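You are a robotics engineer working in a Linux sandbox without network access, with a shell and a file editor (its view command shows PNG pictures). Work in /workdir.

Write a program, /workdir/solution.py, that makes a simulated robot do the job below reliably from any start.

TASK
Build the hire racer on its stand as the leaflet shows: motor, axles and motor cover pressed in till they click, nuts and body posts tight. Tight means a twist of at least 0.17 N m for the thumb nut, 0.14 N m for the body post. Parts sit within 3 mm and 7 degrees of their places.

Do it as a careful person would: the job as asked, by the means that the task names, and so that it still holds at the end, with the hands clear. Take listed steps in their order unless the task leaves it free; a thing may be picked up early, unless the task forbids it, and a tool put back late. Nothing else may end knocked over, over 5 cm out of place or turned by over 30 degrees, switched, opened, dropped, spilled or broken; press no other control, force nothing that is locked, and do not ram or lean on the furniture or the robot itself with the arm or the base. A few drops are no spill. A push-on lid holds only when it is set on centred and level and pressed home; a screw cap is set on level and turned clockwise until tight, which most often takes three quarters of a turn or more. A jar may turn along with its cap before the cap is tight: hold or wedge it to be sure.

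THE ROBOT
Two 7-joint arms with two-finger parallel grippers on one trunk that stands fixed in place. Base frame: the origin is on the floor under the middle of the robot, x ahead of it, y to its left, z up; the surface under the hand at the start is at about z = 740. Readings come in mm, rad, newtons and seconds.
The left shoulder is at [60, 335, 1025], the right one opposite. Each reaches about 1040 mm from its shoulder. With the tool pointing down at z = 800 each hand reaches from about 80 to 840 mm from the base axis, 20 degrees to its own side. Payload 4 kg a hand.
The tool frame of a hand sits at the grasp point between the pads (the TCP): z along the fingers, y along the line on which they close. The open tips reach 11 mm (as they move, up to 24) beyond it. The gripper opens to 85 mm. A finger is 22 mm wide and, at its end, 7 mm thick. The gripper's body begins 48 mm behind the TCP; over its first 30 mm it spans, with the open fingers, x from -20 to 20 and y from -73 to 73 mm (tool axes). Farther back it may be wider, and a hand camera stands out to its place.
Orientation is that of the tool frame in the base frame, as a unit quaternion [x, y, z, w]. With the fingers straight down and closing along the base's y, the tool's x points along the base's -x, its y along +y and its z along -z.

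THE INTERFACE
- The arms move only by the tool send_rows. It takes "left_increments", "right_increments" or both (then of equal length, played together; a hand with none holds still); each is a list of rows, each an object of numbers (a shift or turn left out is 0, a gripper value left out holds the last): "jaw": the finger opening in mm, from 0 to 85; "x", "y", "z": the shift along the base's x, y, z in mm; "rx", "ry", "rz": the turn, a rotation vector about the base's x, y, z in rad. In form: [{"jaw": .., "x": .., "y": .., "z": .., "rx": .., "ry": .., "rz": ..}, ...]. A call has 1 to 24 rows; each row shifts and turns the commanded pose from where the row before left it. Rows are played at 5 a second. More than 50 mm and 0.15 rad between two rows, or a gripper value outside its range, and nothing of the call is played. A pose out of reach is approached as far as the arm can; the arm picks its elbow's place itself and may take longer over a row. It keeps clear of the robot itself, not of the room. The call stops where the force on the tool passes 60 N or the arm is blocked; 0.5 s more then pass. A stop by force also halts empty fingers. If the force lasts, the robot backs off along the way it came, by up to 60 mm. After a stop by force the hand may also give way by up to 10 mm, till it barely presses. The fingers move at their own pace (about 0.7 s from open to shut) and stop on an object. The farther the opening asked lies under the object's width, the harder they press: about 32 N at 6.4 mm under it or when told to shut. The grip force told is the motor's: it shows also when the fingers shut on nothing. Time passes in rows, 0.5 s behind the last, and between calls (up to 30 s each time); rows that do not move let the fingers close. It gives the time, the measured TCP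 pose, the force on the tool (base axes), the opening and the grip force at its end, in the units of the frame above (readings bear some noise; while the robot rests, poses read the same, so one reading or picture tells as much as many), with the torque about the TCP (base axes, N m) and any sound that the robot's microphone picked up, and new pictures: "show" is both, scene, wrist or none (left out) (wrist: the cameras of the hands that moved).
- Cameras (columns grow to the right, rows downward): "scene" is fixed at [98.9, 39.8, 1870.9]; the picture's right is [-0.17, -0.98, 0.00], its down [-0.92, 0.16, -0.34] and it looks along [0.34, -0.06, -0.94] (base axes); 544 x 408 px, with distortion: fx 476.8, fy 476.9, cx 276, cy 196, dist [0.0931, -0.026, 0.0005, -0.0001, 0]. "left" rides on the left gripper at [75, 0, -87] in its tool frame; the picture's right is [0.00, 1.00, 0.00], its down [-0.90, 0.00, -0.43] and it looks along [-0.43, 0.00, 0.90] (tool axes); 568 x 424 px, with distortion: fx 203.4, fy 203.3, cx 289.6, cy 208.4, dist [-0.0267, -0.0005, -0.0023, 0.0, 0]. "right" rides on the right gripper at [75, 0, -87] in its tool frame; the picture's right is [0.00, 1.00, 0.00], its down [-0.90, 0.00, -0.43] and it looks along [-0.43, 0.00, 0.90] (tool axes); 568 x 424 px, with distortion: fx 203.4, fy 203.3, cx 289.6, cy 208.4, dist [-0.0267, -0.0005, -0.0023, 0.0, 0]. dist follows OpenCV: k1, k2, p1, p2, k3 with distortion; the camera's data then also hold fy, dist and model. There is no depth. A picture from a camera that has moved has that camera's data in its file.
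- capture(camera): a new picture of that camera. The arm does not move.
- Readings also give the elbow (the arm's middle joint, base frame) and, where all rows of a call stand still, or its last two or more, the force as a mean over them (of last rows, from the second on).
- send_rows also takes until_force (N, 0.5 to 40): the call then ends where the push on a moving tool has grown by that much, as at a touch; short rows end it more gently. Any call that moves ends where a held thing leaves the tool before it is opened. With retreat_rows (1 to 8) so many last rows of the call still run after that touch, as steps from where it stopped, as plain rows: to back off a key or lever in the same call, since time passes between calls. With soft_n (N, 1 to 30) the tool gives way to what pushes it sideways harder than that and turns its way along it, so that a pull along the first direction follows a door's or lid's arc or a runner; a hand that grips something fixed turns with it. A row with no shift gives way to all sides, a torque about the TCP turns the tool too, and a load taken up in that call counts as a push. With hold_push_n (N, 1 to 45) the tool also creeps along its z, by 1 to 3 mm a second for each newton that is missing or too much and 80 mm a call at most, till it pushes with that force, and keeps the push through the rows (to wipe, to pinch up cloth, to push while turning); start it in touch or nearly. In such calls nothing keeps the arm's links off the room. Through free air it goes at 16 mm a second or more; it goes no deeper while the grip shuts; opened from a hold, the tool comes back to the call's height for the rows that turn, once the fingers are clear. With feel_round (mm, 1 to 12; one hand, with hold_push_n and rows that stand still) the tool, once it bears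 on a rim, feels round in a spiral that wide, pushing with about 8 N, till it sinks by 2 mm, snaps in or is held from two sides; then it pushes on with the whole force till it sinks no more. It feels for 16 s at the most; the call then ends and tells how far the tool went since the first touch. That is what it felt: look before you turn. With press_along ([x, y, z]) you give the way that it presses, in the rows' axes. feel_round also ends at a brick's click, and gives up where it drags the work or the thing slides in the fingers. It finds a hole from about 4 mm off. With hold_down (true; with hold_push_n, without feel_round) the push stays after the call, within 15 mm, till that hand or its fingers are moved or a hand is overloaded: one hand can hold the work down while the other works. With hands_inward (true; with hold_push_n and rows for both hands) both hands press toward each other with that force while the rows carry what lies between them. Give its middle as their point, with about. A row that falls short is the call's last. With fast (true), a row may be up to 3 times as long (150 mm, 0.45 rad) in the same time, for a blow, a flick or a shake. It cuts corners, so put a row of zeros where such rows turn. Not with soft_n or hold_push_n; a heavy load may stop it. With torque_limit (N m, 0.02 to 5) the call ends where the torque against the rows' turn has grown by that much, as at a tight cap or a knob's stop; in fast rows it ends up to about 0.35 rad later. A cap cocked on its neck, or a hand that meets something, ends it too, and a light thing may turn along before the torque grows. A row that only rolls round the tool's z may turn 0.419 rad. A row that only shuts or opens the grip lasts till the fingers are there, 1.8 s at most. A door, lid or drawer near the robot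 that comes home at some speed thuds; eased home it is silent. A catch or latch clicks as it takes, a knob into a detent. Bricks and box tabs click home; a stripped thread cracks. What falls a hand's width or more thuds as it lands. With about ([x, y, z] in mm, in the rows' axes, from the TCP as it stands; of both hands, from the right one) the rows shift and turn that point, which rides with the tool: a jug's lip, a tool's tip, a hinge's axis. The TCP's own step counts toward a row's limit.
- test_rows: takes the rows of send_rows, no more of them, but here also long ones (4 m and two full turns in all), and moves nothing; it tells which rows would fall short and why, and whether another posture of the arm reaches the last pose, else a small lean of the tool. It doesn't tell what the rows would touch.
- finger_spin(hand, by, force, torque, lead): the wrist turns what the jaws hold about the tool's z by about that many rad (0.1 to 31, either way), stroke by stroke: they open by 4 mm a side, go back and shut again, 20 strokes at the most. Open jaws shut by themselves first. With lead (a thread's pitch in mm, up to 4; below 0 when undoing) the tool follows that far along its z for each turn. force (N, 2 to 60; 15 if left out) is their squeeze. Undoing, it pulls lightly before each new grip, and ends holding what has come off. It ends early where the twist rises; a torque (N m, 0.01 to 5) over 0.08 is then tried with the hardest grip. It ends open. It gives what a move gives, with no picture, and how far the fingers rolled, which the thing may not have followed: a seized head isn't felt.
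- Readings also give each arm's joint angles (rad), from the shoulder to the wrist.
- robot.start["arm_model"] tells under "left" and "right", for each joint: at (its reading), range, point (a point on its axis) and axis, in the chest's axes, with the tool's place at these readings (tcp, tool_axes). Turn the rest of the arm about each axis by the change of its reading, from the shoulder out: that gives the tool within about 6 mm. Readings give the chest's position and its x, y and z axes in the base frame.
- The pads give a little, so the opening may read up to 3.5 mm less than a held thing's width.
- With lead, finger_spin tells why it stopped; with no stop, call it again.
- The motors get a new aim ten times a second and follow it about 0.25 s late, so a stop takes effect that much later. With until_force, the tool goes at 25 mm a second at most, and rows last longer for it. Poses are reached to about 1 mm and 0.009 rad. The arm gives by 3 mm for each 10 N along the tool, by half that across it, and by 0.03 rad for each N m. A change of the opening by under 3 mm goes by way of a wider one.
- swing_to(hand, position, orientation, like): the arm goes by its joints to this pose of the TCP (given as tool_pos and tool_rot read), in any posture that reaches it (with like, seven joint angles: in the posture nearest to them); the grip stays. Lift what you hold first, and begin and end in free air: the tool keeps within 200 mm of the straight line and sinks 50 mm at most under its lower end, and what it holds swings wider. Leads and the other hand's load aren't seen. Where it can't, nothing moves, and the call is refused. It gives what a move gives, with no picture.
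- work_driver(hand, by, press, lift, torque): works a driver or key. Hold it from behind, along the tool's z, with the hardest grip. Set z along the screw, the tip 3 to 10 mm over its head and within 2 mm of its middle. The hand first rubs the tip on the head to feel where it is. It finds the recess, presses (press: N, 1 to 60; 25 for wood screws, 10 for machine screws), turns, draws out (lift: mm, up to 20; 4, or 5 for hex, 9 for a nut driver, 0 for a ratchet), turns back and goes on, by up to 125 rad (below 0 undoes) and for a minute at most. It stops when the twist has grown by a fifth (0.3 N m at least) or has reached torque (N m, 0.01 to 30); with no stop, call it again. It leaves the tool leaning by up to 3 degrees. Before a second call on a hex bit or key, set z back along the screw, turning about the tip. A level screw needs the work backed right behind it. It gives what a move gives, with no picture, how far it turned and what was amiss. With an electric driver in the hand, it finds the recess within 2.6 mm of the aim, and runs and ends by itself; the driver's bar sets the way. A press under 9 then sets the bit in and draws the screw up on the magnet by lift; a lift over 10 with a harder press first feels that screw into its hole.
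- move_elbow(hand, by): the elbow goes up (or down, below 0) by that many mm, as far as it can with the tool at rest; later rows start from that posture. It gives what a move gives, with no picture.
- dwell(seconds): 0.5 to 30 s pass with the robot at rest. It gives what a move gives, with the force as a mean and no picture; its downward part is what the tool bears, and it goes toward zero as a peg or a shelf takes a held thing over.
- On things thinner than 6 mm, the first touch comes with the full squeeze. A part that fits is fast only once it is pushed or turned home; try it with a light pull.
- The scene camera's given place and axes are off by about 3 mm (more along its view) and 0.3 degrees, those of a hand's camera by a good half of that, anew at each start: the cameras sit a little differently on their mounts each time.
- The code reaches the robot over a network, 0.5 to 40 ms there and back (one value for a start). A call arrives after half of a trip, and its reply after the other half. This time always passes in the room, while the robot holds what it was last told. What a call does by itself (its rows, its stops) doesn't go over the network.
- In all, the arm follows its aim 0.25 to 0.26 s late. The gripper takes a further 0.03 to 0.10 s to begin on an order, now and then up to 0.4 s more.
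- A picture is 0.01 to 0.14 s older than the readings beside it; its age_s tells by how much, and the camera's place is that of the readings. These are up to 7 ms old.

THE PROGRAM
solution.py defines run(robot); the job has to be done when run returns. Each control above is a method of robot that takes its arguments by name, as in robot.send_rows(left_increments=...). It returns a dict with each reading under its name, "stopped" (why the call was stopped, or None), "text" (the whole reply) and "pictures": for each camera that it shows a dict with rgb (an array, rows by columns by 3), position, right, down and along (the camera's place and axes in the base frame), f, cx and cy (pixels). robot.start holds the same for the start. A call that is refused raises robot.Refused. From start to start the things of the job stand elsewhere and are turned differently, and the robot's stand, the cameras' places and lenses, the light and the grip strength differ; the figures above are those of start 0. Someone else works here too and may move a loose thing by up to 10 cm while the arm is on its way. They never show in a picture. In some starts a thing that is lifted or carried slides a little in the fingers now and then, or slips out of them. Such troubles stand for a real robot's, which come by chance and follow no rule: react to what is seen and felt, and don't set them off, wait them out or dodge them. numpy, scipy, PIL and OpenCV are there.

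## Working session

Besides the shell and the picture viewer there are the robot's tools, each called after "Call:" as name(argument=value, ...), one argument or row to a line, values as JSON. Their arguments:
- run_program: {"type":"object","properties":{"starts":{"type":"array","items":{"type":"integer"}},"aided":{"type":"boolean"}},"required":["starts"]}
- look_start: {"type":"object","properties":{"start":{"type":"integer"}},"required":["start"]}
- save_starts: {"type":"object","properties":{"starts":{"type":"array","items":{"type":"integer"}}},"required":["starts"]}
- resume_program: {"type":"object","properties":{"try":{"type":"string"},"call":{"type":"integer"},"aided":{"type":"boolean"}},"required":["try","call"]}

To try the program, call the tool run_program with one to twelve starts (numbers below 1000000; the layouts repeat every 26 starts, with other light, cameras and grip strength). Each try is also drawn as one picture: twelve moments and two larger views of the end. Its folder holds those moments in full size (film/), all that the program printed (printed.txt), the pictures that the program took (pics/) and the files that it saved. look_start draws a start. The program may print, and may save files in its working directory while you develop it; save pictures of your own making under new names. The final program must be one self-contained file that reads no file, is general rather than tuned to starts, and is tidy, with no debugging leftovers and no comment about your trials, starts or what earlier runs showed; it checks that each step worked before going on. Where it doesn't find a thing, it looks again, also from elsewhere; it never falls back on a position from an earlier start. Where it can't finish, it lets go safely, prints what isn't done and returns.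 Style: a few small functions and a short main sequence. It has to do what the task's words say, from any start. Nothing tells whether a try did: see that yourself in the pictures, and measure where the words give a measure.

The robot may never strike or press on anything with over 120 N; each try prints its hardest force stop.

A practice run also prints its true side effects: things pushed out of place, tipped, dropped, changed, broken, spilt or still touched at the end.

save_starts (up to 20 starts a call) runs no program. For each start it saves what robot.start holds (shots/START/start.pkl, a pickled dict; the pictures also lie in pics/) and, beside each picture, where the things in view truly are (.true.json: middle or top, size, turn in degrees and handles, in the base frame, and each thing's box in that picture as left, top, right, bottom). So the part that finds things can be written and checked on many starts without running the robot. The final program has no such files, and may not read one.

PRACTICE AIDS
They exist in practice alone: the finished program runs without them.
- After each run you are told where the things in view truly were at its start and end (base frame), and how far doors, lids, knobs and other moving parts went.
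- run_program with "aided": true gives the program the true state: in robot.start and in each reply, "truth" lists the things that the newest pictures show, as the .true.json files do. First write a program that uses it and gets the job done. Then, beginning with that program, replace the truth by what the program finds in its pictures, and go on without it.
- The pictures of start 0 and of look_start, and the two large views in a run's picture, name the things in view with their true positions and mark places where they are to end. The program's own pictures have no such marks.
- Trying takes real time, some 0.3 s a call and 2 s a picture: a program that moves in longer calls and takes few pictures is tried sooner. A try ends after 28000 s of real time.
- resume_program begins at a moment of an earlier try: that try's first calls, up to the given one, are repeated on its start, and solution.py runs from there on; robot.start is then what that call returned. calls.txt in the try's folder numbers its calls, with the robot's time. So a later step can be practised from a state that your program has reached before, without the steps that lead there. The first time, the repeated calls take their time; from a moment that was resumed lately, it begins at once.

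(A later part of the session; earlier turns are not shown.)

```bash
cd /workdir; for s in 124 123 122 126; do echo == $s; grep "^CURVE" runs/022_start$s/log.txt | awk '{printf "%s h%s t%s %s | ", $4,$8,$10,$13} END{print ""}'; done
```

```text
== 124
L=0.08 h53.9 t54 NO | L=0.08 h53.7 t53 NO | L=0.1 h37.1 t21 stop | L=0.1 h0.9 t1 stop | L=0.12 h1.1 t1 stop | L=0.12 h1.6 t2 stop | L=0.14 h2.0 t2 stop | L=0.16 h4.2 t4 stop | L=0.18 h6.2 t5 stop | L=0.18 h1.5 t2 stop | L=0.2 h4.4 t3 stop | L=0.22 h5.5 t6 stop | L=0.22 h3.2 t3 stop | L=0.22 h4.4 t3 stop | L=0.17 h0.6 t2 stop | L=0.25 h2.5 t1 stop | L=0.28 h53.7 t2 NO | L=0.1 h26.7 t26 NO | L=0.13 h27.0 t24 NO | L=0.15 h27.0 t15 NO | L=0.17 h26.6 t24 NO | L=0.19 h26.8 t2 NO | L=0.21 h5.3 t1 stop | L=0.23 h0.9 t1 stop | L=0.25 h26.9 t4 NO | L=0.28 h26.7 t1 NO | L=0.31 h27.0 t1 NO | L=0.35 h26.6 t2 NO | L=0.4 h27.0 t1 NO | L=0.45 h26.6 t1 NO | L=0.5 h26.8 t1 NO | L=0.6 h26.8 t1 NO | L=0.7 h26.9 t1 NO | 
== 123
L=0.08 h53.7 t54 NO | L=0.08 h45.8 t46 stop | L=0.1 h1.5 t1 stop | L=0.1 h2.0 t2 stop | L=0.12 h2.4 t3 stop | L=0.12 h1.8 t1 stop | L=0.14 h3.6 t4 stop | L=0.16 h6.8 t7 stop | L=0.18 h5.7 t6 stop | L=0.18 h2.4 t3 stop | L=0.2 h2.9 t4 stop | L=0.22 h2.9 t4 stop | L=0.22 h1.3 t3 stop | L=0.22 h0.8 t3 stop | L=0.17 h0.6 t2 stop | L=0.25 h1.7 t2 stop | L=0.28 h2.8 t2 stop | L=0.1 h27.0 t26 NO | L=0.13 h26.9 t18 NO | L=0.15 h26.8 t24 NO | L=0.17 h14.6 t14 stop | L=0.19 h0.4 t1 stop | L=0.21 h1.2 t1 stop | L=0.23 h1.6 t1 stop | L=0.25 h6.0 t6 stop | L=0.28 h6.0 t4 stop | L=0.31 h26.9 t8 NO | L=0.35 h26.7 t3 NO | L=0.4 h26.6 t1 NO | L=0.45 h26.7 t1 NO | L=0.5 h27.3 t2 NO | L=0.6 h26.8 t1 NO | L=0.7 h27.0 t1 NO | 
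== 122
L=0.08 h0.1 t1 stop | L=0.08 h0.4 t0 stop | L=0.1 h1.1 t1 stop | L=0.1 h1.1 t1 stop | L=0.12 h1.6 t1 stop | L=0.12 h1.2 t2 stop | L=0.14 h2.9 t2 stop | L=0.16 h1.6 t2 stop | L=0.16 h1.6 t0 stop | L=0.19 h1.3 t2 stop | L=0.19 h1.5 t1 stop | L=0.19 h1.2 t1 stop | L=0.14 h1.0 t0 stop | L=0.22 h1.4 t2 stop | L=0.25 h1.3 t1 stop | L=0.1 h0.4 t0 stop | L=0.12 h0.3 t0 stop | L=0.14 h1.1 t0 stop | L=0.16 h0.9 t0 stop | L=0.18 h0.9 t0 stop | L=0.2 h0.9 t0 stop | L=0.22 h13.5 t1 stop | L=0.25 h5.6 t2 stop | L=0.28 h0.8 t0 stop | L=0.31 h0.5 t1 stop | L=0.35 h1.1 t0 stop | L=0.4 h26.5 t3 NO | L=0.45 h26.5 t3 NO | L=0.5 h27.2 t1 NO | L=0.6 h27.1 t1 NO | 
== 126
L=0.08 h1.1 t1 stop | L=0.08 h0.8 t1 stop | L=0.1 h0.9 t1 stop | L=0.1 h1.2 t1 stop | L=0.12 h3.2 t3 stop | L=0.12 h1.3 t2 stop | L=0.14 h1.1 t1 stop | L=0.16 h1.4 t1 stop | L=0.16 h0.9 t1 stop | L=0.19 h1.2 t1 stop | L=0.19 h1.4 t2 stop | L=0.19 h1.5 t1 stop | L=0.14 h0.9 t1 stop | L=0.22 h1.0 t1 stop | L=0.25 h1.3 t1 stop | L=0.1 h0.6 t1 stop | L=0.12 h0.7 t1 stop | L=0.14 h0.8 t1 stop | L=0.16 h0.6 t1 stop | L=0.18 h0.5 t0 stop | L=0.2 h0.5 t1 stop | L=0.22 h0.6 t1 stop | L=0.25 h0.6 t1 stop | L=0.28 h0.5 t1 stop | L=0.31 h1.0 t1 stop | L=0.35 h1.1 t1 stop | L=0.4 h2.1 t2 stop | L=0.45 h26.7 t4 NO | L=0.5 h26.5 t4 NO | L=0.6 h27.0 t1 NO | 
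```

```bash
cd /workdir && ls && wc -l src/* && cat build.sh && cat src/10_geometry.py src/40_hand.py
```

```text
ba.py
build.sh
chassis.pkl
dev.py
drops.py
e1.py
ed.py
exp.py
exp0.py
exp1.py
exp2.py
exp3.py
exp4.py
exp5.py
exp6.py
exp7.py
explib.py
fitc.py
fitp.py
inhand.py
ins.sh
lg.sh
lib0.py
log.txt
mont.py
noise.py
pics
pl.py
reg.py
runs
shots
show.py
solution.py
src
src_0430
src_0600
start0
steps.py
t.py
t10.py
t11.py
t12.py
t13.py
t14.py
t15.py
t16.py
t17.py
t18.py
t19.py
t2.py
t20.py
t21.py
t22.py
t3.py
t4.py
t5.py
t6.py
t7.py
t8.py
t9.py
tr.sh
truth.py
v
   191 src/10_geometry.py
   176 src/20_vision.py
   138 src/25_kit.py
   201 src/30_search.py
   136 src/35_fallen.py
   160 src/40_hand.py
   218 src/50_bench.py
   409 src/60_grasp.py
   232 src/70_build.py
    88 src/90_main.py
    84 src/dbg.py
    60 src/dbg_run.py
  2093 total
#!/bin/bash
# build.sh exp.py : experiment;  build.sh dev : main with logging;  build.sh : final
cd /workdir
if [ -z "$1" ]; then cat src/[0-9]*.py > solution.py
elif [ "$1" = dev ]; then cat src/[0-9]*.py src/dbg.py src/dbg_run.py > solution.py
else cat src/[0-9]*.py src/dbg.py $1 > solution.py; fi
python3 -c "import ast;ast.parse(open('solution.py').read())" && python3 solution.py; date
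import copy
import functools
import itertools
from collections import namedtuple

import cv2
import numpy as np
from scipy.ndimage import gaussian_filter, maximum_filter, maximum_filter1d
from scipy.optimize import least_squares
from scipy.spatial.transform import Rotation

TABLE = 740.0
EX, EY, UP = np.eye(3)
ROUND, HALF, WHOLE = np.pi / 12, np.pi, 2 * np.pi


# ---------------------------------------------------------------- poses (4 x 4, mm)

def unit(v):
    v = np.asarray(v, float)
    return v / np.linalg.norm(v, axis=-1, keepdims=True)


def pose(position=(0, 0, 0), turn=(0, 0, 0)):
    """A pose from a position and a rotation vector or matrix."""
    out = np.eye(4)
    turn = np.asarray(turn, float)
    out[:3, :3] = turn if turn.ndim == 2 else Rotation.from_rotvec(turn).as_matrix()
    out[:3, 3] = position
    return out


def level(x, y, z, yaw=0.0):
    return pose((x, y, z), UP * yaw)


def shifted(at, by):
    return pose(by) @ at


def spun(at, angle):
    """The pose turned about the upright through its origin."""
    return pose(at[:3, 3], level(0, 0, 0, angle)[:3, :3] @ at[:3, :3])


def apply(at, points):
    return np.asarray(points, float) @ at[:3, :3].T + at[:3, 3]


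def inverse(at):
    return pose(-at[:3, :3].T @ at[:3, 3], at[:3, :3].T)


def gap(a, b):
    """The shift and the turn, in base axes, that lead from pose a to pose b."""
    return b[:3, 3] - a[:3, 3], Rotation.from_matrix(b[:3, :3] @ a[:3, :3].T).as_rotvec()


def apart(a, b):
    """How far two poses are apart in mm, with 0.01 rad taken for 1 mm."""
    shift, turn = gap(a, b)
    return max(np.linalg.norm(shift), 100 * np.linalg.norm(turn))


def towards(a, b, share):
    shift, turn = gap(a, b)
    return pose(a[:3, 3] + shift * share, pose(turn=turn * share)[:3, :3] @ a[:3, :3])


def yaw_of(at):
    return np.arctan2(at[1, 0] - at[0, 1], at[0, 0] + at[1, 1])


def wrap(angle, period=2 * np.pi):
    return (angle + period / 2) % period - period / 2


# ---------------------------------------------------------------- shapes

class Solid:
    """A convex body between two rings of corners; colour is relative to the table's."""

    def __init__(self, low, high, colour):
        self.low, self.high, self.colour = low, high, np.array(colour, float)
        n = len(low)
        i = np.arange(n)
        j = (i + 1) % n
        axis = np.cross(low[1] - low[0], low[2] - low[1])
        normals = unit(np.vstack([np.cross(low[j] - low, high - low), axis, axis]))
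        on_face = np.vstack([low, low[0], high[0]])
        corners = np.vstack([low, high])
        self.middle = corners.mean(0)
        self.radius = np.linalg.norm(corners - self.middle, axis=1).max()
        self.corners = corners
        self.normals = normals * np.sign(((on_face - self.middle) * normals).sum(1))[:, None]
        self.offsets = (self.normals * on_face).sum(1)
        self.ends = np.stack([np.vstack([low, low, high]), np.vstack([high, low[j], high[j]])], 1)
        self.faces = self.normals[np.c_[np.r_[i, i, i], np.r_[(i - 1) % n, [n] * n, [n + 1] * n]]]

    def moved(self, at):
        return Solid(apply(at, self.low), apply(at, self.high), self.colour)


def prism(outline, z0, z1, colour):
    outline = np.array(outline, float)
    return Solid(*(np.c_[outline, np.full(len(outline), z)] for z in (z0, z1)), colour)


def block(x, y, dx, dy, z0, z1, colour):
    return prism((x, y) + np.array([(-dx, -dy), (dx, -dy), (dx, dy), (-dx, dy)]) / 2, z0, z1, colour)


def rod(x, y, diameter, z0, z1, colour):
    angles = np.linspace(0, 2 * np.pi, 24 if diameter > 15 else 12, endpoint=False)
    radius = diameter / 2 * (1 + angles[1] ** 2 / 12)
    return prism((x, y) + radius * np.c_[np.cos(angles), np.sin(angles)], z0, z1, colour)


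def roller(diameter, y0, y1, colour):
    """A cylinder round the y axis."""
    return rod(0, 0, diameter, y0, y1, colour).moved(pose(turn=-EX * np.pi / 2))


class Shape:
    """A rigid set of solids, with points spread along their edges; marks are where a picture shows those points."""

    def __init__(self, solids, spacing=1.5):
        self.solids = solids
        ends = np.vstack([s.ends for s in solids])
        counts = np.maximum(1, np.round(np.linalg.norm(ends[:, 1] - ends[:, 0], axis=1) / spacing)).astype(int)
        edge = np.repeat(np.arange(len(ends)), counts)
        start, end = ends[edge, 0], ends[edge, 1]
        self.points = self.marks = start + (end - start) * np.concatenate([(np.arange(n) + 0.5) / n for n in counts])[:, None]
        self.tangents = unit(end - start)
        self.faces = np.vstack([s.faces for s in solids])[edge]
        self.corners = np.vstack([s.corners for s in solids])
        self.low, self.high = self.corners.min(0), self.corners.max(0)
        self.middle, self.radius = (self.low + self.high) / 2, np.linalg.norm(self.high - self.low) / 2
        self.normals, self.offsets = np.vstack([s.normals for s in solids]), np.concatenate([s.offsets for s in solids])
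        self.firsts = np.cumsum([0] + [len(s.offsets) for s in solids[:-1]])
        self.probes = np.vstack([self.corners, self.points[::max(1, int(4 / spacing))]])

    def distance(self, points, most):
        """About how near the nearest of the points comes (below zero: inside), up to most."""
        points = points[((points > self.low - max(most, 0)) & (points < self.high + max(most, 0))).all(1)]
        if not len(points):
            return most
        return min(most, np.maximum.reduceat(points @ self.normals.T - self.offsets, self.firsts, axis=1).min())


def clearance(bodies, scene, most=15.0):
    """The least gap between two lists of (shape, pose), up to most."""
    for (a, at_a), (b, at_b) in itertools.product(bodies, scene):
        between = inverse(at_b) @ at_a
        corners = apply(between, a.corners)
        if (corners.min(0) < b.high + max(most, 0)).all() and (corners.max(0) > b.low - max(most, 0)).all():
            most = a.distance(apply(inverse(between), b.probes), b.distance(apply(between, a.probes), most))
    return most


def lowest(bodies):
    return min(apply(at, shape.corners)[:, 2].min() for shape, at in bodies)


def moved(at, bodies):
    return [(shape, at @ place) for shape, place in bodies]


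def cast(scene, origin, rays):
    """Follow unit rays into a list of (shape, pose): distance, shaded colour and index of what each meets."""
    distance = np.full(len(rays), np.inf)
    colour = np.ones((len(rays), 3))
    met = np.full(len(rays), -1)
    for index, (shape, at) in enumerate(scene):
        start, local = apply(inverse(at), origin), rays @ at[:3, :3]
        to = shape.middle - start
        for solid in shape.solids if (to @ to - (local @ to) ** 2 < shape.radius ** 2).any() else ():
            to = solid.middle - start
            near = np.flatnonzero(to @ to - (local @ to) ** 2 < solid.radius ** 2)
            if not len(near):
                continue
            slope = local[near] @ solid.normals.T
            t = (solid.offsets - solid.normals @ start) / np.where(slope == 0, 1e-12, slope)
            entries = np.where(slope < 0, t, -np.inf)
            entry, leave = entries.max(1), np.where(slope >= 0, t, np.inf).min(1)
            hit = (entry < leave) & (entry > 0) & (entry < distance[near])
            upward = solid.normals[entries[hit].argmax(1)] @ at[2, :3]
            near = near[hit]
            distance[near], met[near] = entry[hit], index
            colour[near] = solid.colour * (0.75 + 0.25 * upward)[:, None]
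    return distance, colour, met


# ---------------------------------------------------------------- the hands

DOWN = pose(turn=np.diag([-1.0, 1.0, -1.0]))
UPPER_ARM, FOREARM, FOLDED, ARM, WRIST_LENGTH, WRIST_RANGE = 420.0, 314.0, 235.0, 728.0, 309.5, 2.8
STILL = {"z": 0.0}


class Trouble(Exception):
    """A step didn't go as planned."""


class Hand:
    """One arm with its gripper and camera. hold is what it holds; clicks counts the catches newly heard to take, less those that popped.

    Each move lands a little off its aim, by chance; mean is the pose with that averaged out over count short moves.
    """

    def __init__(self, robot, side):
        self.robot, self.side, self.mount = robot, side, MOUNT
        self.sign = 1 if side == "left" else -1
        self.shoulder = np.array([60.0, 335.0 * self.sign, 1025.0])
        self.home = self.upright((370, 480 * self.sign, 1000))
        self.hold, self.clicks, self.missed, self.table_side = None, 0, [], 500.0
        self.read(robot.start)
        self.mean, self.count = self.at, 0

    def read(self, reply):
        self.at = pose(reply[self.side + "_tool_pos"], Rotation.from_quat(reply[self.side + "_tool_rot"]).as_matrix())
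        self.width = reply[self.side + "_gripper_width"]
        self.roll = reply[self.side + "_joint angles"][6]
        self.load = -reply.get(self.side + "_mean force", reply[self.side + "_contact_force"])[2]
        heard = " ".join(line for line in reply.get("text", "").splitlines() if line.startswith("heard"))
        self.clicks += heard.count("snap") + heard.count("click") - heard.count("pop")
        if self.hold and self.width < self.hold.width - 3:
            self.mean, self.count = self.at, 0
            raise Trouble(f"the {self.hold.thing.part.name} slipped from the fingers")
        return reply

    def send(self, rows, **options):
        """Play rows; tells why they were stopped, if they were."""
        was = self.at
        stopped = self.read(self.robot.send_rows(**{self.side + "_increments": rows}, **options))["stopped"]
        if options or apart(was, self.at) > 1.5:
            self.mean, self.count = self.at, 0
        return stopped

    def jaw(self, width):
        self.send([{"jaw": float(width)}])

    def bearing(self, at):
        x, y = at[:2, 3] - self.shoulder[:2]
        return np.arctan2(y, x)

    def wrist(self, at):
        """The last joint's angle at this pose, were the elbow straight up."""
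        return wrap(np.pi - self.sign * (yaw_of(at @ DOWN) - self.bearing(at)))

    def twisted(self):
        """Whether the forearm has turned over, as it may when the hand leans."""
        return self.at[2, 2] < -0.95 and abs(wrap(self.wrist(self.at) - self.roll)) > 1.6

    def span(self, at):
        """The way from the shoulder to the wrist."""
        return at[:3, 3] - WRIST_LENGTH * at[:3, 2] - self.shoulder

    def stretch(self, at):
        return np.linalg.norm(self.span(at))

    def reaches(self, at, spare=-3.0):
        """Whether the wrist is in range, over the table, clear of the other arm, and not where the arm has failed before."""
        span = self.span(at)
        return (FOLDED + spare < np.linalg.norm(span) < ARM - spare
                and span[0] > 125 + 2 * spare and self.sign * (span + self.shoulder)[1] < self.table_side + 15 - spare
                and np.hypot(span[0], span[1] + 2 * self.shoulder[1]) > 210 + 3 * spare
                and all(np.linalg.norm(span - missed) > 30 + 6 * spare for missed in self.missed))

    def strain(self, at):
        """How awkward a pose is for the arm; infinite where it can't be reached."""
        span, stretch, wrist = self.span(at), self.stretch(at), abs(self.wrist(at))
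        if not self.reaches(at, 12) or wrist > WRIST_RANGE + 0.05 or at[2, 2] > -0.45:
            return np.inf
        slope = np.arccos((FOREARM ** 2 + stretch ** 2 - UPPER_ARM ** 2) / (2 * FOREARM * stretch)) - np.arcsin(span[2] / stretch)
        bend = np.arctan2(-at[2, 2], at[:3, 2] @ unit(span * (1, 1, 0))) - slope
        return max(0, stretch - 650) / 25 + 3 * max(0, wrist - 2.2) + 15 * max(0, 0.3 - bend)

    def within_reach(self, at):
        """The pose, moved level towards the shoulder or away from it as far as it takes."""
        span = self.span(at)
        out = np.hypot(*span[:2])
        least, most = (np.sqrt(max(0, limit ** 2 - span[2] ** 2)) for limit in (FOLDED, ARM))
        return shifted(at, (np.clip(out, least, most) - out) * unit(span * (1, 1, 0)))

    def upright(self, position, wrist=0.0):
        """The pose with the fingers down and the wrist at this angle."""
        return level(*position, self.bearing(pose(position)) + self.sign * (np.pi - wrist)) @ DOWN

    def path(self, start, target, step=45.0):
        """Poses along the straight line, turning the way round that the wrist allows."""
        shift = target[:3, 3] - start[:3, 3]
        spin = wrap(yaw_of(target @ inverse(start)))
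        if abs(spin) > 0.1:
            now = self.roll + wrap(self.wrist(start) - self.roll)
            wanted = self.bearing(target) - self.bearing(start) - self.sign * (self.wrist(target) - now)
            spin = wanted + wrap(spin - wanted)
        lean = gap(start, spun(target, -spin))[1]
        count = int(np.ceil(max(np.linalg.norm(shift) / step, np.hypot(spin, np.linalg.norm(lean)) / 0.135, 0.5)))
        return [spun(pose(start[:3, 3] + shift * share, pose(turn=lean * share)[:3, :3] @ start[:3, :3]), spin * share)
                for share in np.linspace(0, 1, count + 1)]

    def go(self, target, step=45.0, jaw=None, onward=(), **options):
        """Go straight to the target, and from there through the poses of onward, one a row."""
        poses, count = [*self.path(self.mean, target, step), *onward], self.count
        rows = [dict(zip(("x", "y", "z", "rx", "ry", "rz"), map(float, np.concatenate(gap(a, b))))) for a, b in zip(poses, poses[1:])]
        if jaw is not None:
            rows[0]["jaw"] = float(jaw)
        for first in range(0, len(rows), 24):
            stopped, target = self.send(rows[first:first + 24], **options), poses[:first + 25][-1]
            if stopped or apart(self.at, target) > 20:
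                break
        self.count = min(3, count + 1) if apart(poses[0], target) < 55 and apart(self.at, target) < 2.5 and not stopped else 1
        self.mean = towards(target, self.at, 1 / self.count)
        return stopped

    def settle(self, target, within=0.6):
        for _ in range(3):
            if apart(self.mean, target) > within:
                self.go(target)

    def swing(self, target):
        """Go by the joints, to the posture with the elbow up."""
        like = [self.sign * self.bearing(target), 0.4, 0, 1.4, 0, 1.4, self.wrist(target)]
        self.read(self.robot.swing_to(hand=self.side, position=target[:3, 3].tolist(), like=list(map(float, like)),
                                      orientation=Rotation.from_matrix(target[:3, :3]).as_quat().tolist()))
        self.mean, self.count = self.at, 0

    def untwist(self):
        """Go straight up and in, and swing home from there."""
        for x in (self.at[0, 3], min(400, self.at[0, 3])):
            self.go(self.within_reach(pose((x, self.at[1, 3], 1040), self.at[:3, :3])))
        self.swing(self.home)

    def push(self, force, rows=6, **options):
        return self.send([STILL] * rows, hold_push_n=force, press_along=[0, 0, -1], **options)

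    def turn(self, angle, step=0.41, sink=0.0, **options):
        """Roll clockwise as seen from above."""
        count = int(np.ceil(abs(angle) / step + 1e-6))
        return self.send([{"rz": float(-angle / count), "z": float(-sink / count)}] * count, **options)

    def fingers(self, width=None):
        return [(gripper(round(self.width if width is None else width)), np.eye(4))]

    def look(self):
        self.send([STILL] * 2)
        picture = self.robot.capture(camera=self.side)["pictures"][self.side]
        turn = Rotation.from_matrix(np.array([picture[k] for k in ("right", "down", "along")]).T).as_matrix()
        tool = pose(self.at[:3, 3], turn @ MOUNT[:3, :3].T)
        return View(picture, tool, self.mount, moved(tool, self.fingers()))
```

```bash
cd /workdir && cat src/70_build.py src/90_main.py
```

```text
# ---------------------------------------------------------------- building

PROBES = ((0, 0), (1, 0), (-1, 0), (0, 0), (2, 0), (-2, 0), (0, 1.2), (0, -1.2), (3, 0), (-3, 0))
STROKE = 2 * WRIST_RANGE


def follow_car(bench, view, others):
    """The chassis has a little play on its stand: take up where it is now."""
    for slack, reaches in (((1, 1, 0, 0, 0, 0.01), (2.5, 1.5)), ((8, 8, 0, 0, 0, 0.05), (12, 6, 3, 1.5))):
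        car, share = fit([view], CHASSIS, bench.car, slack, others, reaches)
        if share > 0.3:
            bench.car = car
            return


def off_seat(bench, hand, seat):
    """Where the held part is, as seen from its seat."""
    return (inverse(bench.car @ seat) @ hand.at @ hand.hold.at)[:3, 3]


def take_aim(bench, hand, hover):
    """Look how the part sits in the fingers and how the chassis stands. The dark brace shows only against the table."""
    hold, part = hand.hold, hand.hold.thing.part
    bench.travel(hand, hand.within_reach(hover @ pose(55 * EX * (part is BRACE))))
    view = hand.look()
    follow_slide(hold, view, bench.scene())
    follow_car(bench, view, [(part.shape, view.tool @ hold.at)] + [body for body in bench.scene() if body[0] is not CHASSIS])


def work_in(bench, hand, seat, mouth):
    """Push the held part on for as long as it sinks, and feel round if it then still bears on a rim."""
    height, before = off_seat(bench, hand, seat)[2], np.inf
    while mouth < height < before - 2:
        hand.push(5)
        height, before = off_seat(bench, hand, seat)[2], height
    if height > mouth and hand.clicks < 1:
        hand.push(8, 3, feel_round=3)


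def pushed_home(hand, part):
    """Push the held part down; one that has a catch must be heard to click."""
    for force in (20, 35) if part.catch else (6,):
        hand.push(force)
        if not part.catch or hand.clicks > 0:
            return True
    return False


def holds_fast(hand, weight):
    """Try the held part with a light pull; if it holds, the hand goes back."""
    was = hand.at
    hand.settle(shifted(was, 5 * UP), 1.5)
    hand.send([STILL] * 3)
    fast = hand.load > weight + 1.8
    if fast:
        hand.go(was, 2)
    return fast


def insert(bench, hand, seat, mouth):
    """Lower the held part till it touches, work it past the mouth of its seat and push it home.

    It is offered time after time, with a slightly different aim.
    """
    hold, part = hand.hold, hand.hold.thing.part
    entry = next((height for height in range(50, 0, -1)
                  if clearance([(part.shape, bench.car @ shifted(seat, UP * height))], bench.racer(), 3) < 3), 0)
    hover = entry + 18 + AERIAL_SLIDE * (part is AERIAL)

    def aim(height, probe=(0, 0)):
        return bench.car @ shifted(seat, UP * height) @ inverse(hold.at) @ pose((*probe, 0))

    for probe in PROBES:
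        take_aim(bench, hand, aim(hover))
        weight = hand.load
        if room_to_leave(bench, aim(0), hold.width, None) < -2:
            break
        for height in (hover,) * (part is BRACE) + (entry + 5, entry + 1):
            hand.go(aim(height, probe), 10)
        hand.go(aim(-3, probe), 1.5, until_force=3)
        if part not in (MOTOR, REAR_AXLE):
            work_in(bench, hand, seat, mouth)
        *beside, height = off_seat(bench, hand, seat)
        if (hand.clicks > 0 or -6 < height <= mouth and np.hypot(*beside) < 4.5) and pushed_home(hand, part):
            return
        if off_seat(bench, hand, seat)[2] < 12 and holds_fast(hand, weight):
            return
        hand.go(shifted(hand.at, UP * (hover - off_seat(bench, hand, seat)[2])), 5)
    raise Trouble(f"the {part.name} won't go in")


def is_seated(bench, hand, part, tool, seat, proud=0.0):
    """Look at a part that was let go at its seat, and again from other sides if it doesn't seem to sit right."""
    others = [body for body in bench.scene() if body[0] is not part.shape]
    slack = (0.3, 0.3, 4, 0, 0, 0) if part in (NUT, POST) else (1.5, 1.5, 1.5, 0.04, 0.04, 0.03)
    for count in (1, 3):
        at, share = fit(close_views(bench, hand, tool, count), part.shape, bench.car @ seat, slack, others,
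                        (8, 4, 2, 1.5) if part is AERIAL else (4, 2, 1.5))
        shift, turn = gap(seat, inverse(bench.car) @ at)
        if share > 0.25 and max(np.hypot(*shift[:2]), shift[2] - proud, 25 * np.linalg.norm(turn)) < 3:
            return True
    return False


def leave(bench, hand, thing, seat, proud=0.0):
    """Let go of a part at its seat, make sure that it sits there, and note it as built."""
    tool, thing.at = hand.at, bench.car @ seat
    if thing.part is BUMPER:  # or the finger behind it would open against the front axle
        hand.go(shifted(tool, 2 * bench.car[:3, 0]))
    let_go(bench, hand)
    thing.sure = True
    if not (thing.part.catch and hand.clicks > 0 or is_seated(bench, hand, thing.part, tool, seat, proud)):
        thing.sure = False
        raise Trouble(f"the {thing.part.name} doesn't sit right")
    hand.clicks -= bool(thing.part.catch)
    bench.things.remove(thing)
    bench.built.append((thing.part.shape, seat))


def press_in(bench, part, place):
    """Set a part into its place and press it home."""
    hand, seat = fetch(bench, part, place)
    insert(bench, hand, seat, part.catch or 4.5)
    leave(bench, hand, hand.hold.thing, seat)


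def press_on(bench, seat):
    """Press with the shut fingers on the middle of a built part."""
    point = (bench.car @ seat)[:3, 3] + UP * (pad(0)[2, 3] + 40)
    hand = min(bench.hands, key=lambda hand: hand.strain(hand.upright(point)) + (hand is not bench.hand))
    above = hand.upright(point, wrap(hand.wrist(level(*point, yaw_of(bench.car)) @ DOWN), HALF))
    bench.travel(hand, above, jaw=0)
    hand.go(shifted(above, -35 * UP), 2, until_force=3)
    hand.push(20)
    hand.go(above, 10)


def secure_catches(bench):
    """While a click is missing, press on the parts with a catch, the last first, as far as the cover leaves them free."""
    for part, seat in ((part, seat) for shape, seat in bench.built[::-1] for part in KIT if part.shape is shape and part.catch):
        if sum(hand.clicks for hand in bench.hands) < 0:
            press_on(bench, seat)
        if part is COVER:
            break
    if sum(hand.clicks for hand in bench.hands) < 0:
        print("one catch wasn't heard to take")
    for hand in bench.hands:
        hand.clicks = 0


def wound_back(bench, hand, part, place):
    """The hand round a nut or post at its place, with the wrist ready for a whole stroke."""
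    _, width, point = part.pinches[0]
    return hand.upright(apply(bench.car, place) + UP * (point[2] + 1 + pad(width)[2, 3]), -hand.sign * WRIST_RANGE)


def stroke(bench, hand, part, place, jaw, angle, step, torque):
    """Wind the wrist back, grip afresh and turn. True if the twist has risen to the torque."""
    hand.jaw(part.pinches[0][1] + 9)
    hand.turn(-WRIST_RANGE - hand.sign * (hand.roll + wrap(hand.wrist(hand.at) - hand.roll)))
    hand.settle(wound_back(bench, hand, part, place), 1.2)
    hand.jaw(jaw)
    return "torque" in (hand.turn(angle, step, sink=angle / 8, torque_limit=torque) or "")


def run_down(bench, hand, part, place, strokes):
    """Spin a nut or post down its stud with a light grip."""
    for _ in range(strokes):
        if stroke(bench, hand, part, place, part.pinches[0][1] - 2, STROKE, 0.41, 0.08):
            break


def start_thread(bench, part, place, strokes):
    """Set a nut or post on its stud, turn it under a light push till the thread takes, and run it some way down."""
    hand, seat = fetch(bench, part, place)
    thing = hand.hold.thing
    seat = pose(place, UP * (yaw_of(wound_back(bench, hand, part, place) @ hand.hold.at) - yaw_of(bench.car)))
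    insert(bench, hand, seat, 6.5)
    hand.turn(2, 0.14, hold_push_n=4)
    hand.turn(STROKE - 2, 0.3, hold_push_n=4, torque_limit=0.1)
    hand.hold = None
    run_down(bench, hand, part, place, strokes)
    leave(bench, hand, thing, pose(place), proud=5)


def tighten(bench, part, place, torque, strokes):
    """Run a nut or post home, turn it with the hardest grip till the twist has reached the torque, and then a little more."""
    hand = min(bench.hands, key=lambda hand: hand.strain(wound_back(bench, hand, part, place)) + (hand is not bench.hand))
    reach_in(bench, hand, wound_back(bench, hand, part, place), part.pinches[0][1] + 9)
    run_down(bench, hand, part, place, strokes)
    if not any(stroke(bench, hand, part, place, 0, 2.3, 0.1, 1.08 * torque) for _ in range(10)):
        raise Trouble(f"the {part.name} won't tighten")
    stroke(bench, hand, part, place, 0, 1.1, 0.05, 1.6 * torque)
    tool = hand.at
    let_go(bench, hand)
    if not is_seated(bench, hand, part, tool, pose(place)):
        raise Trouble(f"the {part.name} isn't down")


def place_to_leave(bench, hand):
    """A free place for what the hand holds: a good one if it can reach one, else with the thing turned as it is."""
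    hold, thing = hand.hold, hand.hold.thing
    now = flattened(thing.part, hand.at @ hold.at)
    as_held = ([shifted(now, (spot - now)[:3, 3] * (1, 1, 0))] for spot in bench.free_places(thing.part, [now]))
    for poses in itertools.chain(itertools.islice(good_places(bench, thing), 12), as_held):
        cost, index = min((end_cost(bench, hand, thing, hold.at, hold.width, at), index) for index, at in enumerate(poses))
        if np.isfinite(cost) and clearance([(thing.part.shape, poses[index])], bench.scene(thing), 30) >= 30:
            return poses[index]
    raise Trouble(f"there is no place for the {thing.part.name}")


def empty_hand(bench):
    """What the working hand still holds goes back on the table. Returns the thing if it has fallen."""
    hand = bench.hand
    hold = hand.hold
    if hold and hand.width > 1.5:
        hold.width = hand.width
        hand.go(hand.within_reach(shifted(hand.at, 30 * UP)), 5)
        return put_down(bench, hand, place_to_leave(bench, hand))
    if hold:
        hold.thing.at = hand.at @ hold.at
    let_go(bench, hand)
    return hold and hold.thing


def recover(bench):
    """Get ready for a fresh start after a trouble."""
    fallen = empty_hand(bench)
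    if fallen:
        seek(bench, fallen)


# ---------------------------------------------------------------- the job

NEAR_NUT, FAR_NUT, NEAR_POST, FAR_POST = (-50, 59.5, 62), (-50, -59.5, 62), (148, 30, 53), (148, -30, 53)
NUT_TORQUE, POST_TORQUE = 0.17, 0.14

# The leaflet's steps. One nut alone would tip the brace, so both are run most of the way down before either is tightened;
# tightening one then eases the other, so each is tightened twice.
STEPS = [
    (press_in, BATTERY, (-50, 0, DECK)),
    (press_in, MOTOR, (-110, 0.8, 52)),
    (press_in, REAR_AXLE, (-147, 0.3, 54)),
    (press_in, COVER, (-127, 0, 71.5)),
    (press_in, RECEIVER, (16, -31, DECK)),
    (press_in, CONTROLLER, (16, 29, DECK)),
    (press_in, TRANSPONDER, (62, 43, DECK)),
    (press_in, SERVO, (72, 0, DECK)),
    (press_in, BRACE, (-50, 0, 58)),
    (start_thread, NUT, NEAR_NUT, 3),
    (start_thread, NUT, FAR_NUT, 3),
    (tighten, NUT, FAR_NUT, NUT_TORQUE, 2),
    (tighten, NUT, NEAR_NUT, NUT_TORQUE, 2),
    (tighten, NUT, FAR_NUT, NUT_TORQUE, 0),
    (tighten, NUT, NEAR_NUT, NUT_TORQUE, 0),
    (press_in, FRONT_AXLE, (108, 0, 52)),
    (press_in, BUMPER, (148, 0, DECK)),
    (start_thread, POST, NEAR_POST, 2),
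    (tighten, POST, NEAR_POST, POST_TORQUE, 2),
    (start_thread, POST, FAR_POST, 2),
    (tighten, POST, FAR_POST, POST_TORQUE, 2),
    (press_in, AERIAL, (60, -43, DECK)),
]


def get_ready(bench):
    """Look over the table, from other sides again if need be, and set up both cameras."""
    for hand in bench.hands:
        hand.swing(hand.upright((400, 420 * hand.sign, 1040), 2.7))
    for wrist in (2.7, 0.0, -2.7):
        try:
            left, right = (survey(hand, wrist) for hand in bench.hands)
            find_fixtures(bench, left + right)
            return take_stock(bench, calibrate(bench, bench.hands[1], right) + calibrate(bench, bench.hands[0], left))
        except Trouble as trouble:
            print(f"{trouble}; looking again")
            if bench.car is not None:
                bench.travel(bench.hand, bench.hand.home)
    raise Trouble("the work wasn't found")


def persist(bench, action, part, place, *more):
    """Do one step, starting it afresh after each trouble."""
    for hand in bench.hands:
        hand.missed = []
    for attempt in range(8):
        try:
            if attempt:
                recover(bench)
            secure_catches(bench)
            return action(bench, part, place, *more)
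        except Trouble as trouble:
            print(f"{trouble}; trying again")
    raise Trouble(f"the {part.name} can't be fitted")


def stand_clear(bench):
    """End with empty fingers, well above the racer."""
    empty_hand(bench)
    bench.travel(bench.hand, bench.hand.within_reach(bench.hand.upright(apply(bench.car, 300 * UP))), jaw=85)


def run(robot):
    bench, todo = Bench(robot), list(STEPS)
    try:
        get_ready(bench)
        while todo:
            persist(bench, *todo[0])
            todo.pop(0)
        secure_catches(bench)
        print("the racer is built")
    except (Trouble, robot.Refused) as trouble:
        print(f"{trouble}; not done: {', '.join(dict.fromkeys(step[1].name for step in todo))}")
    try:
        if bench.car is not None:
            stand_clear(bench)
    except (Trouble, robot.Refused) as trouble:
        print(f"the hand couldn't be cleared: {trouble}")
```

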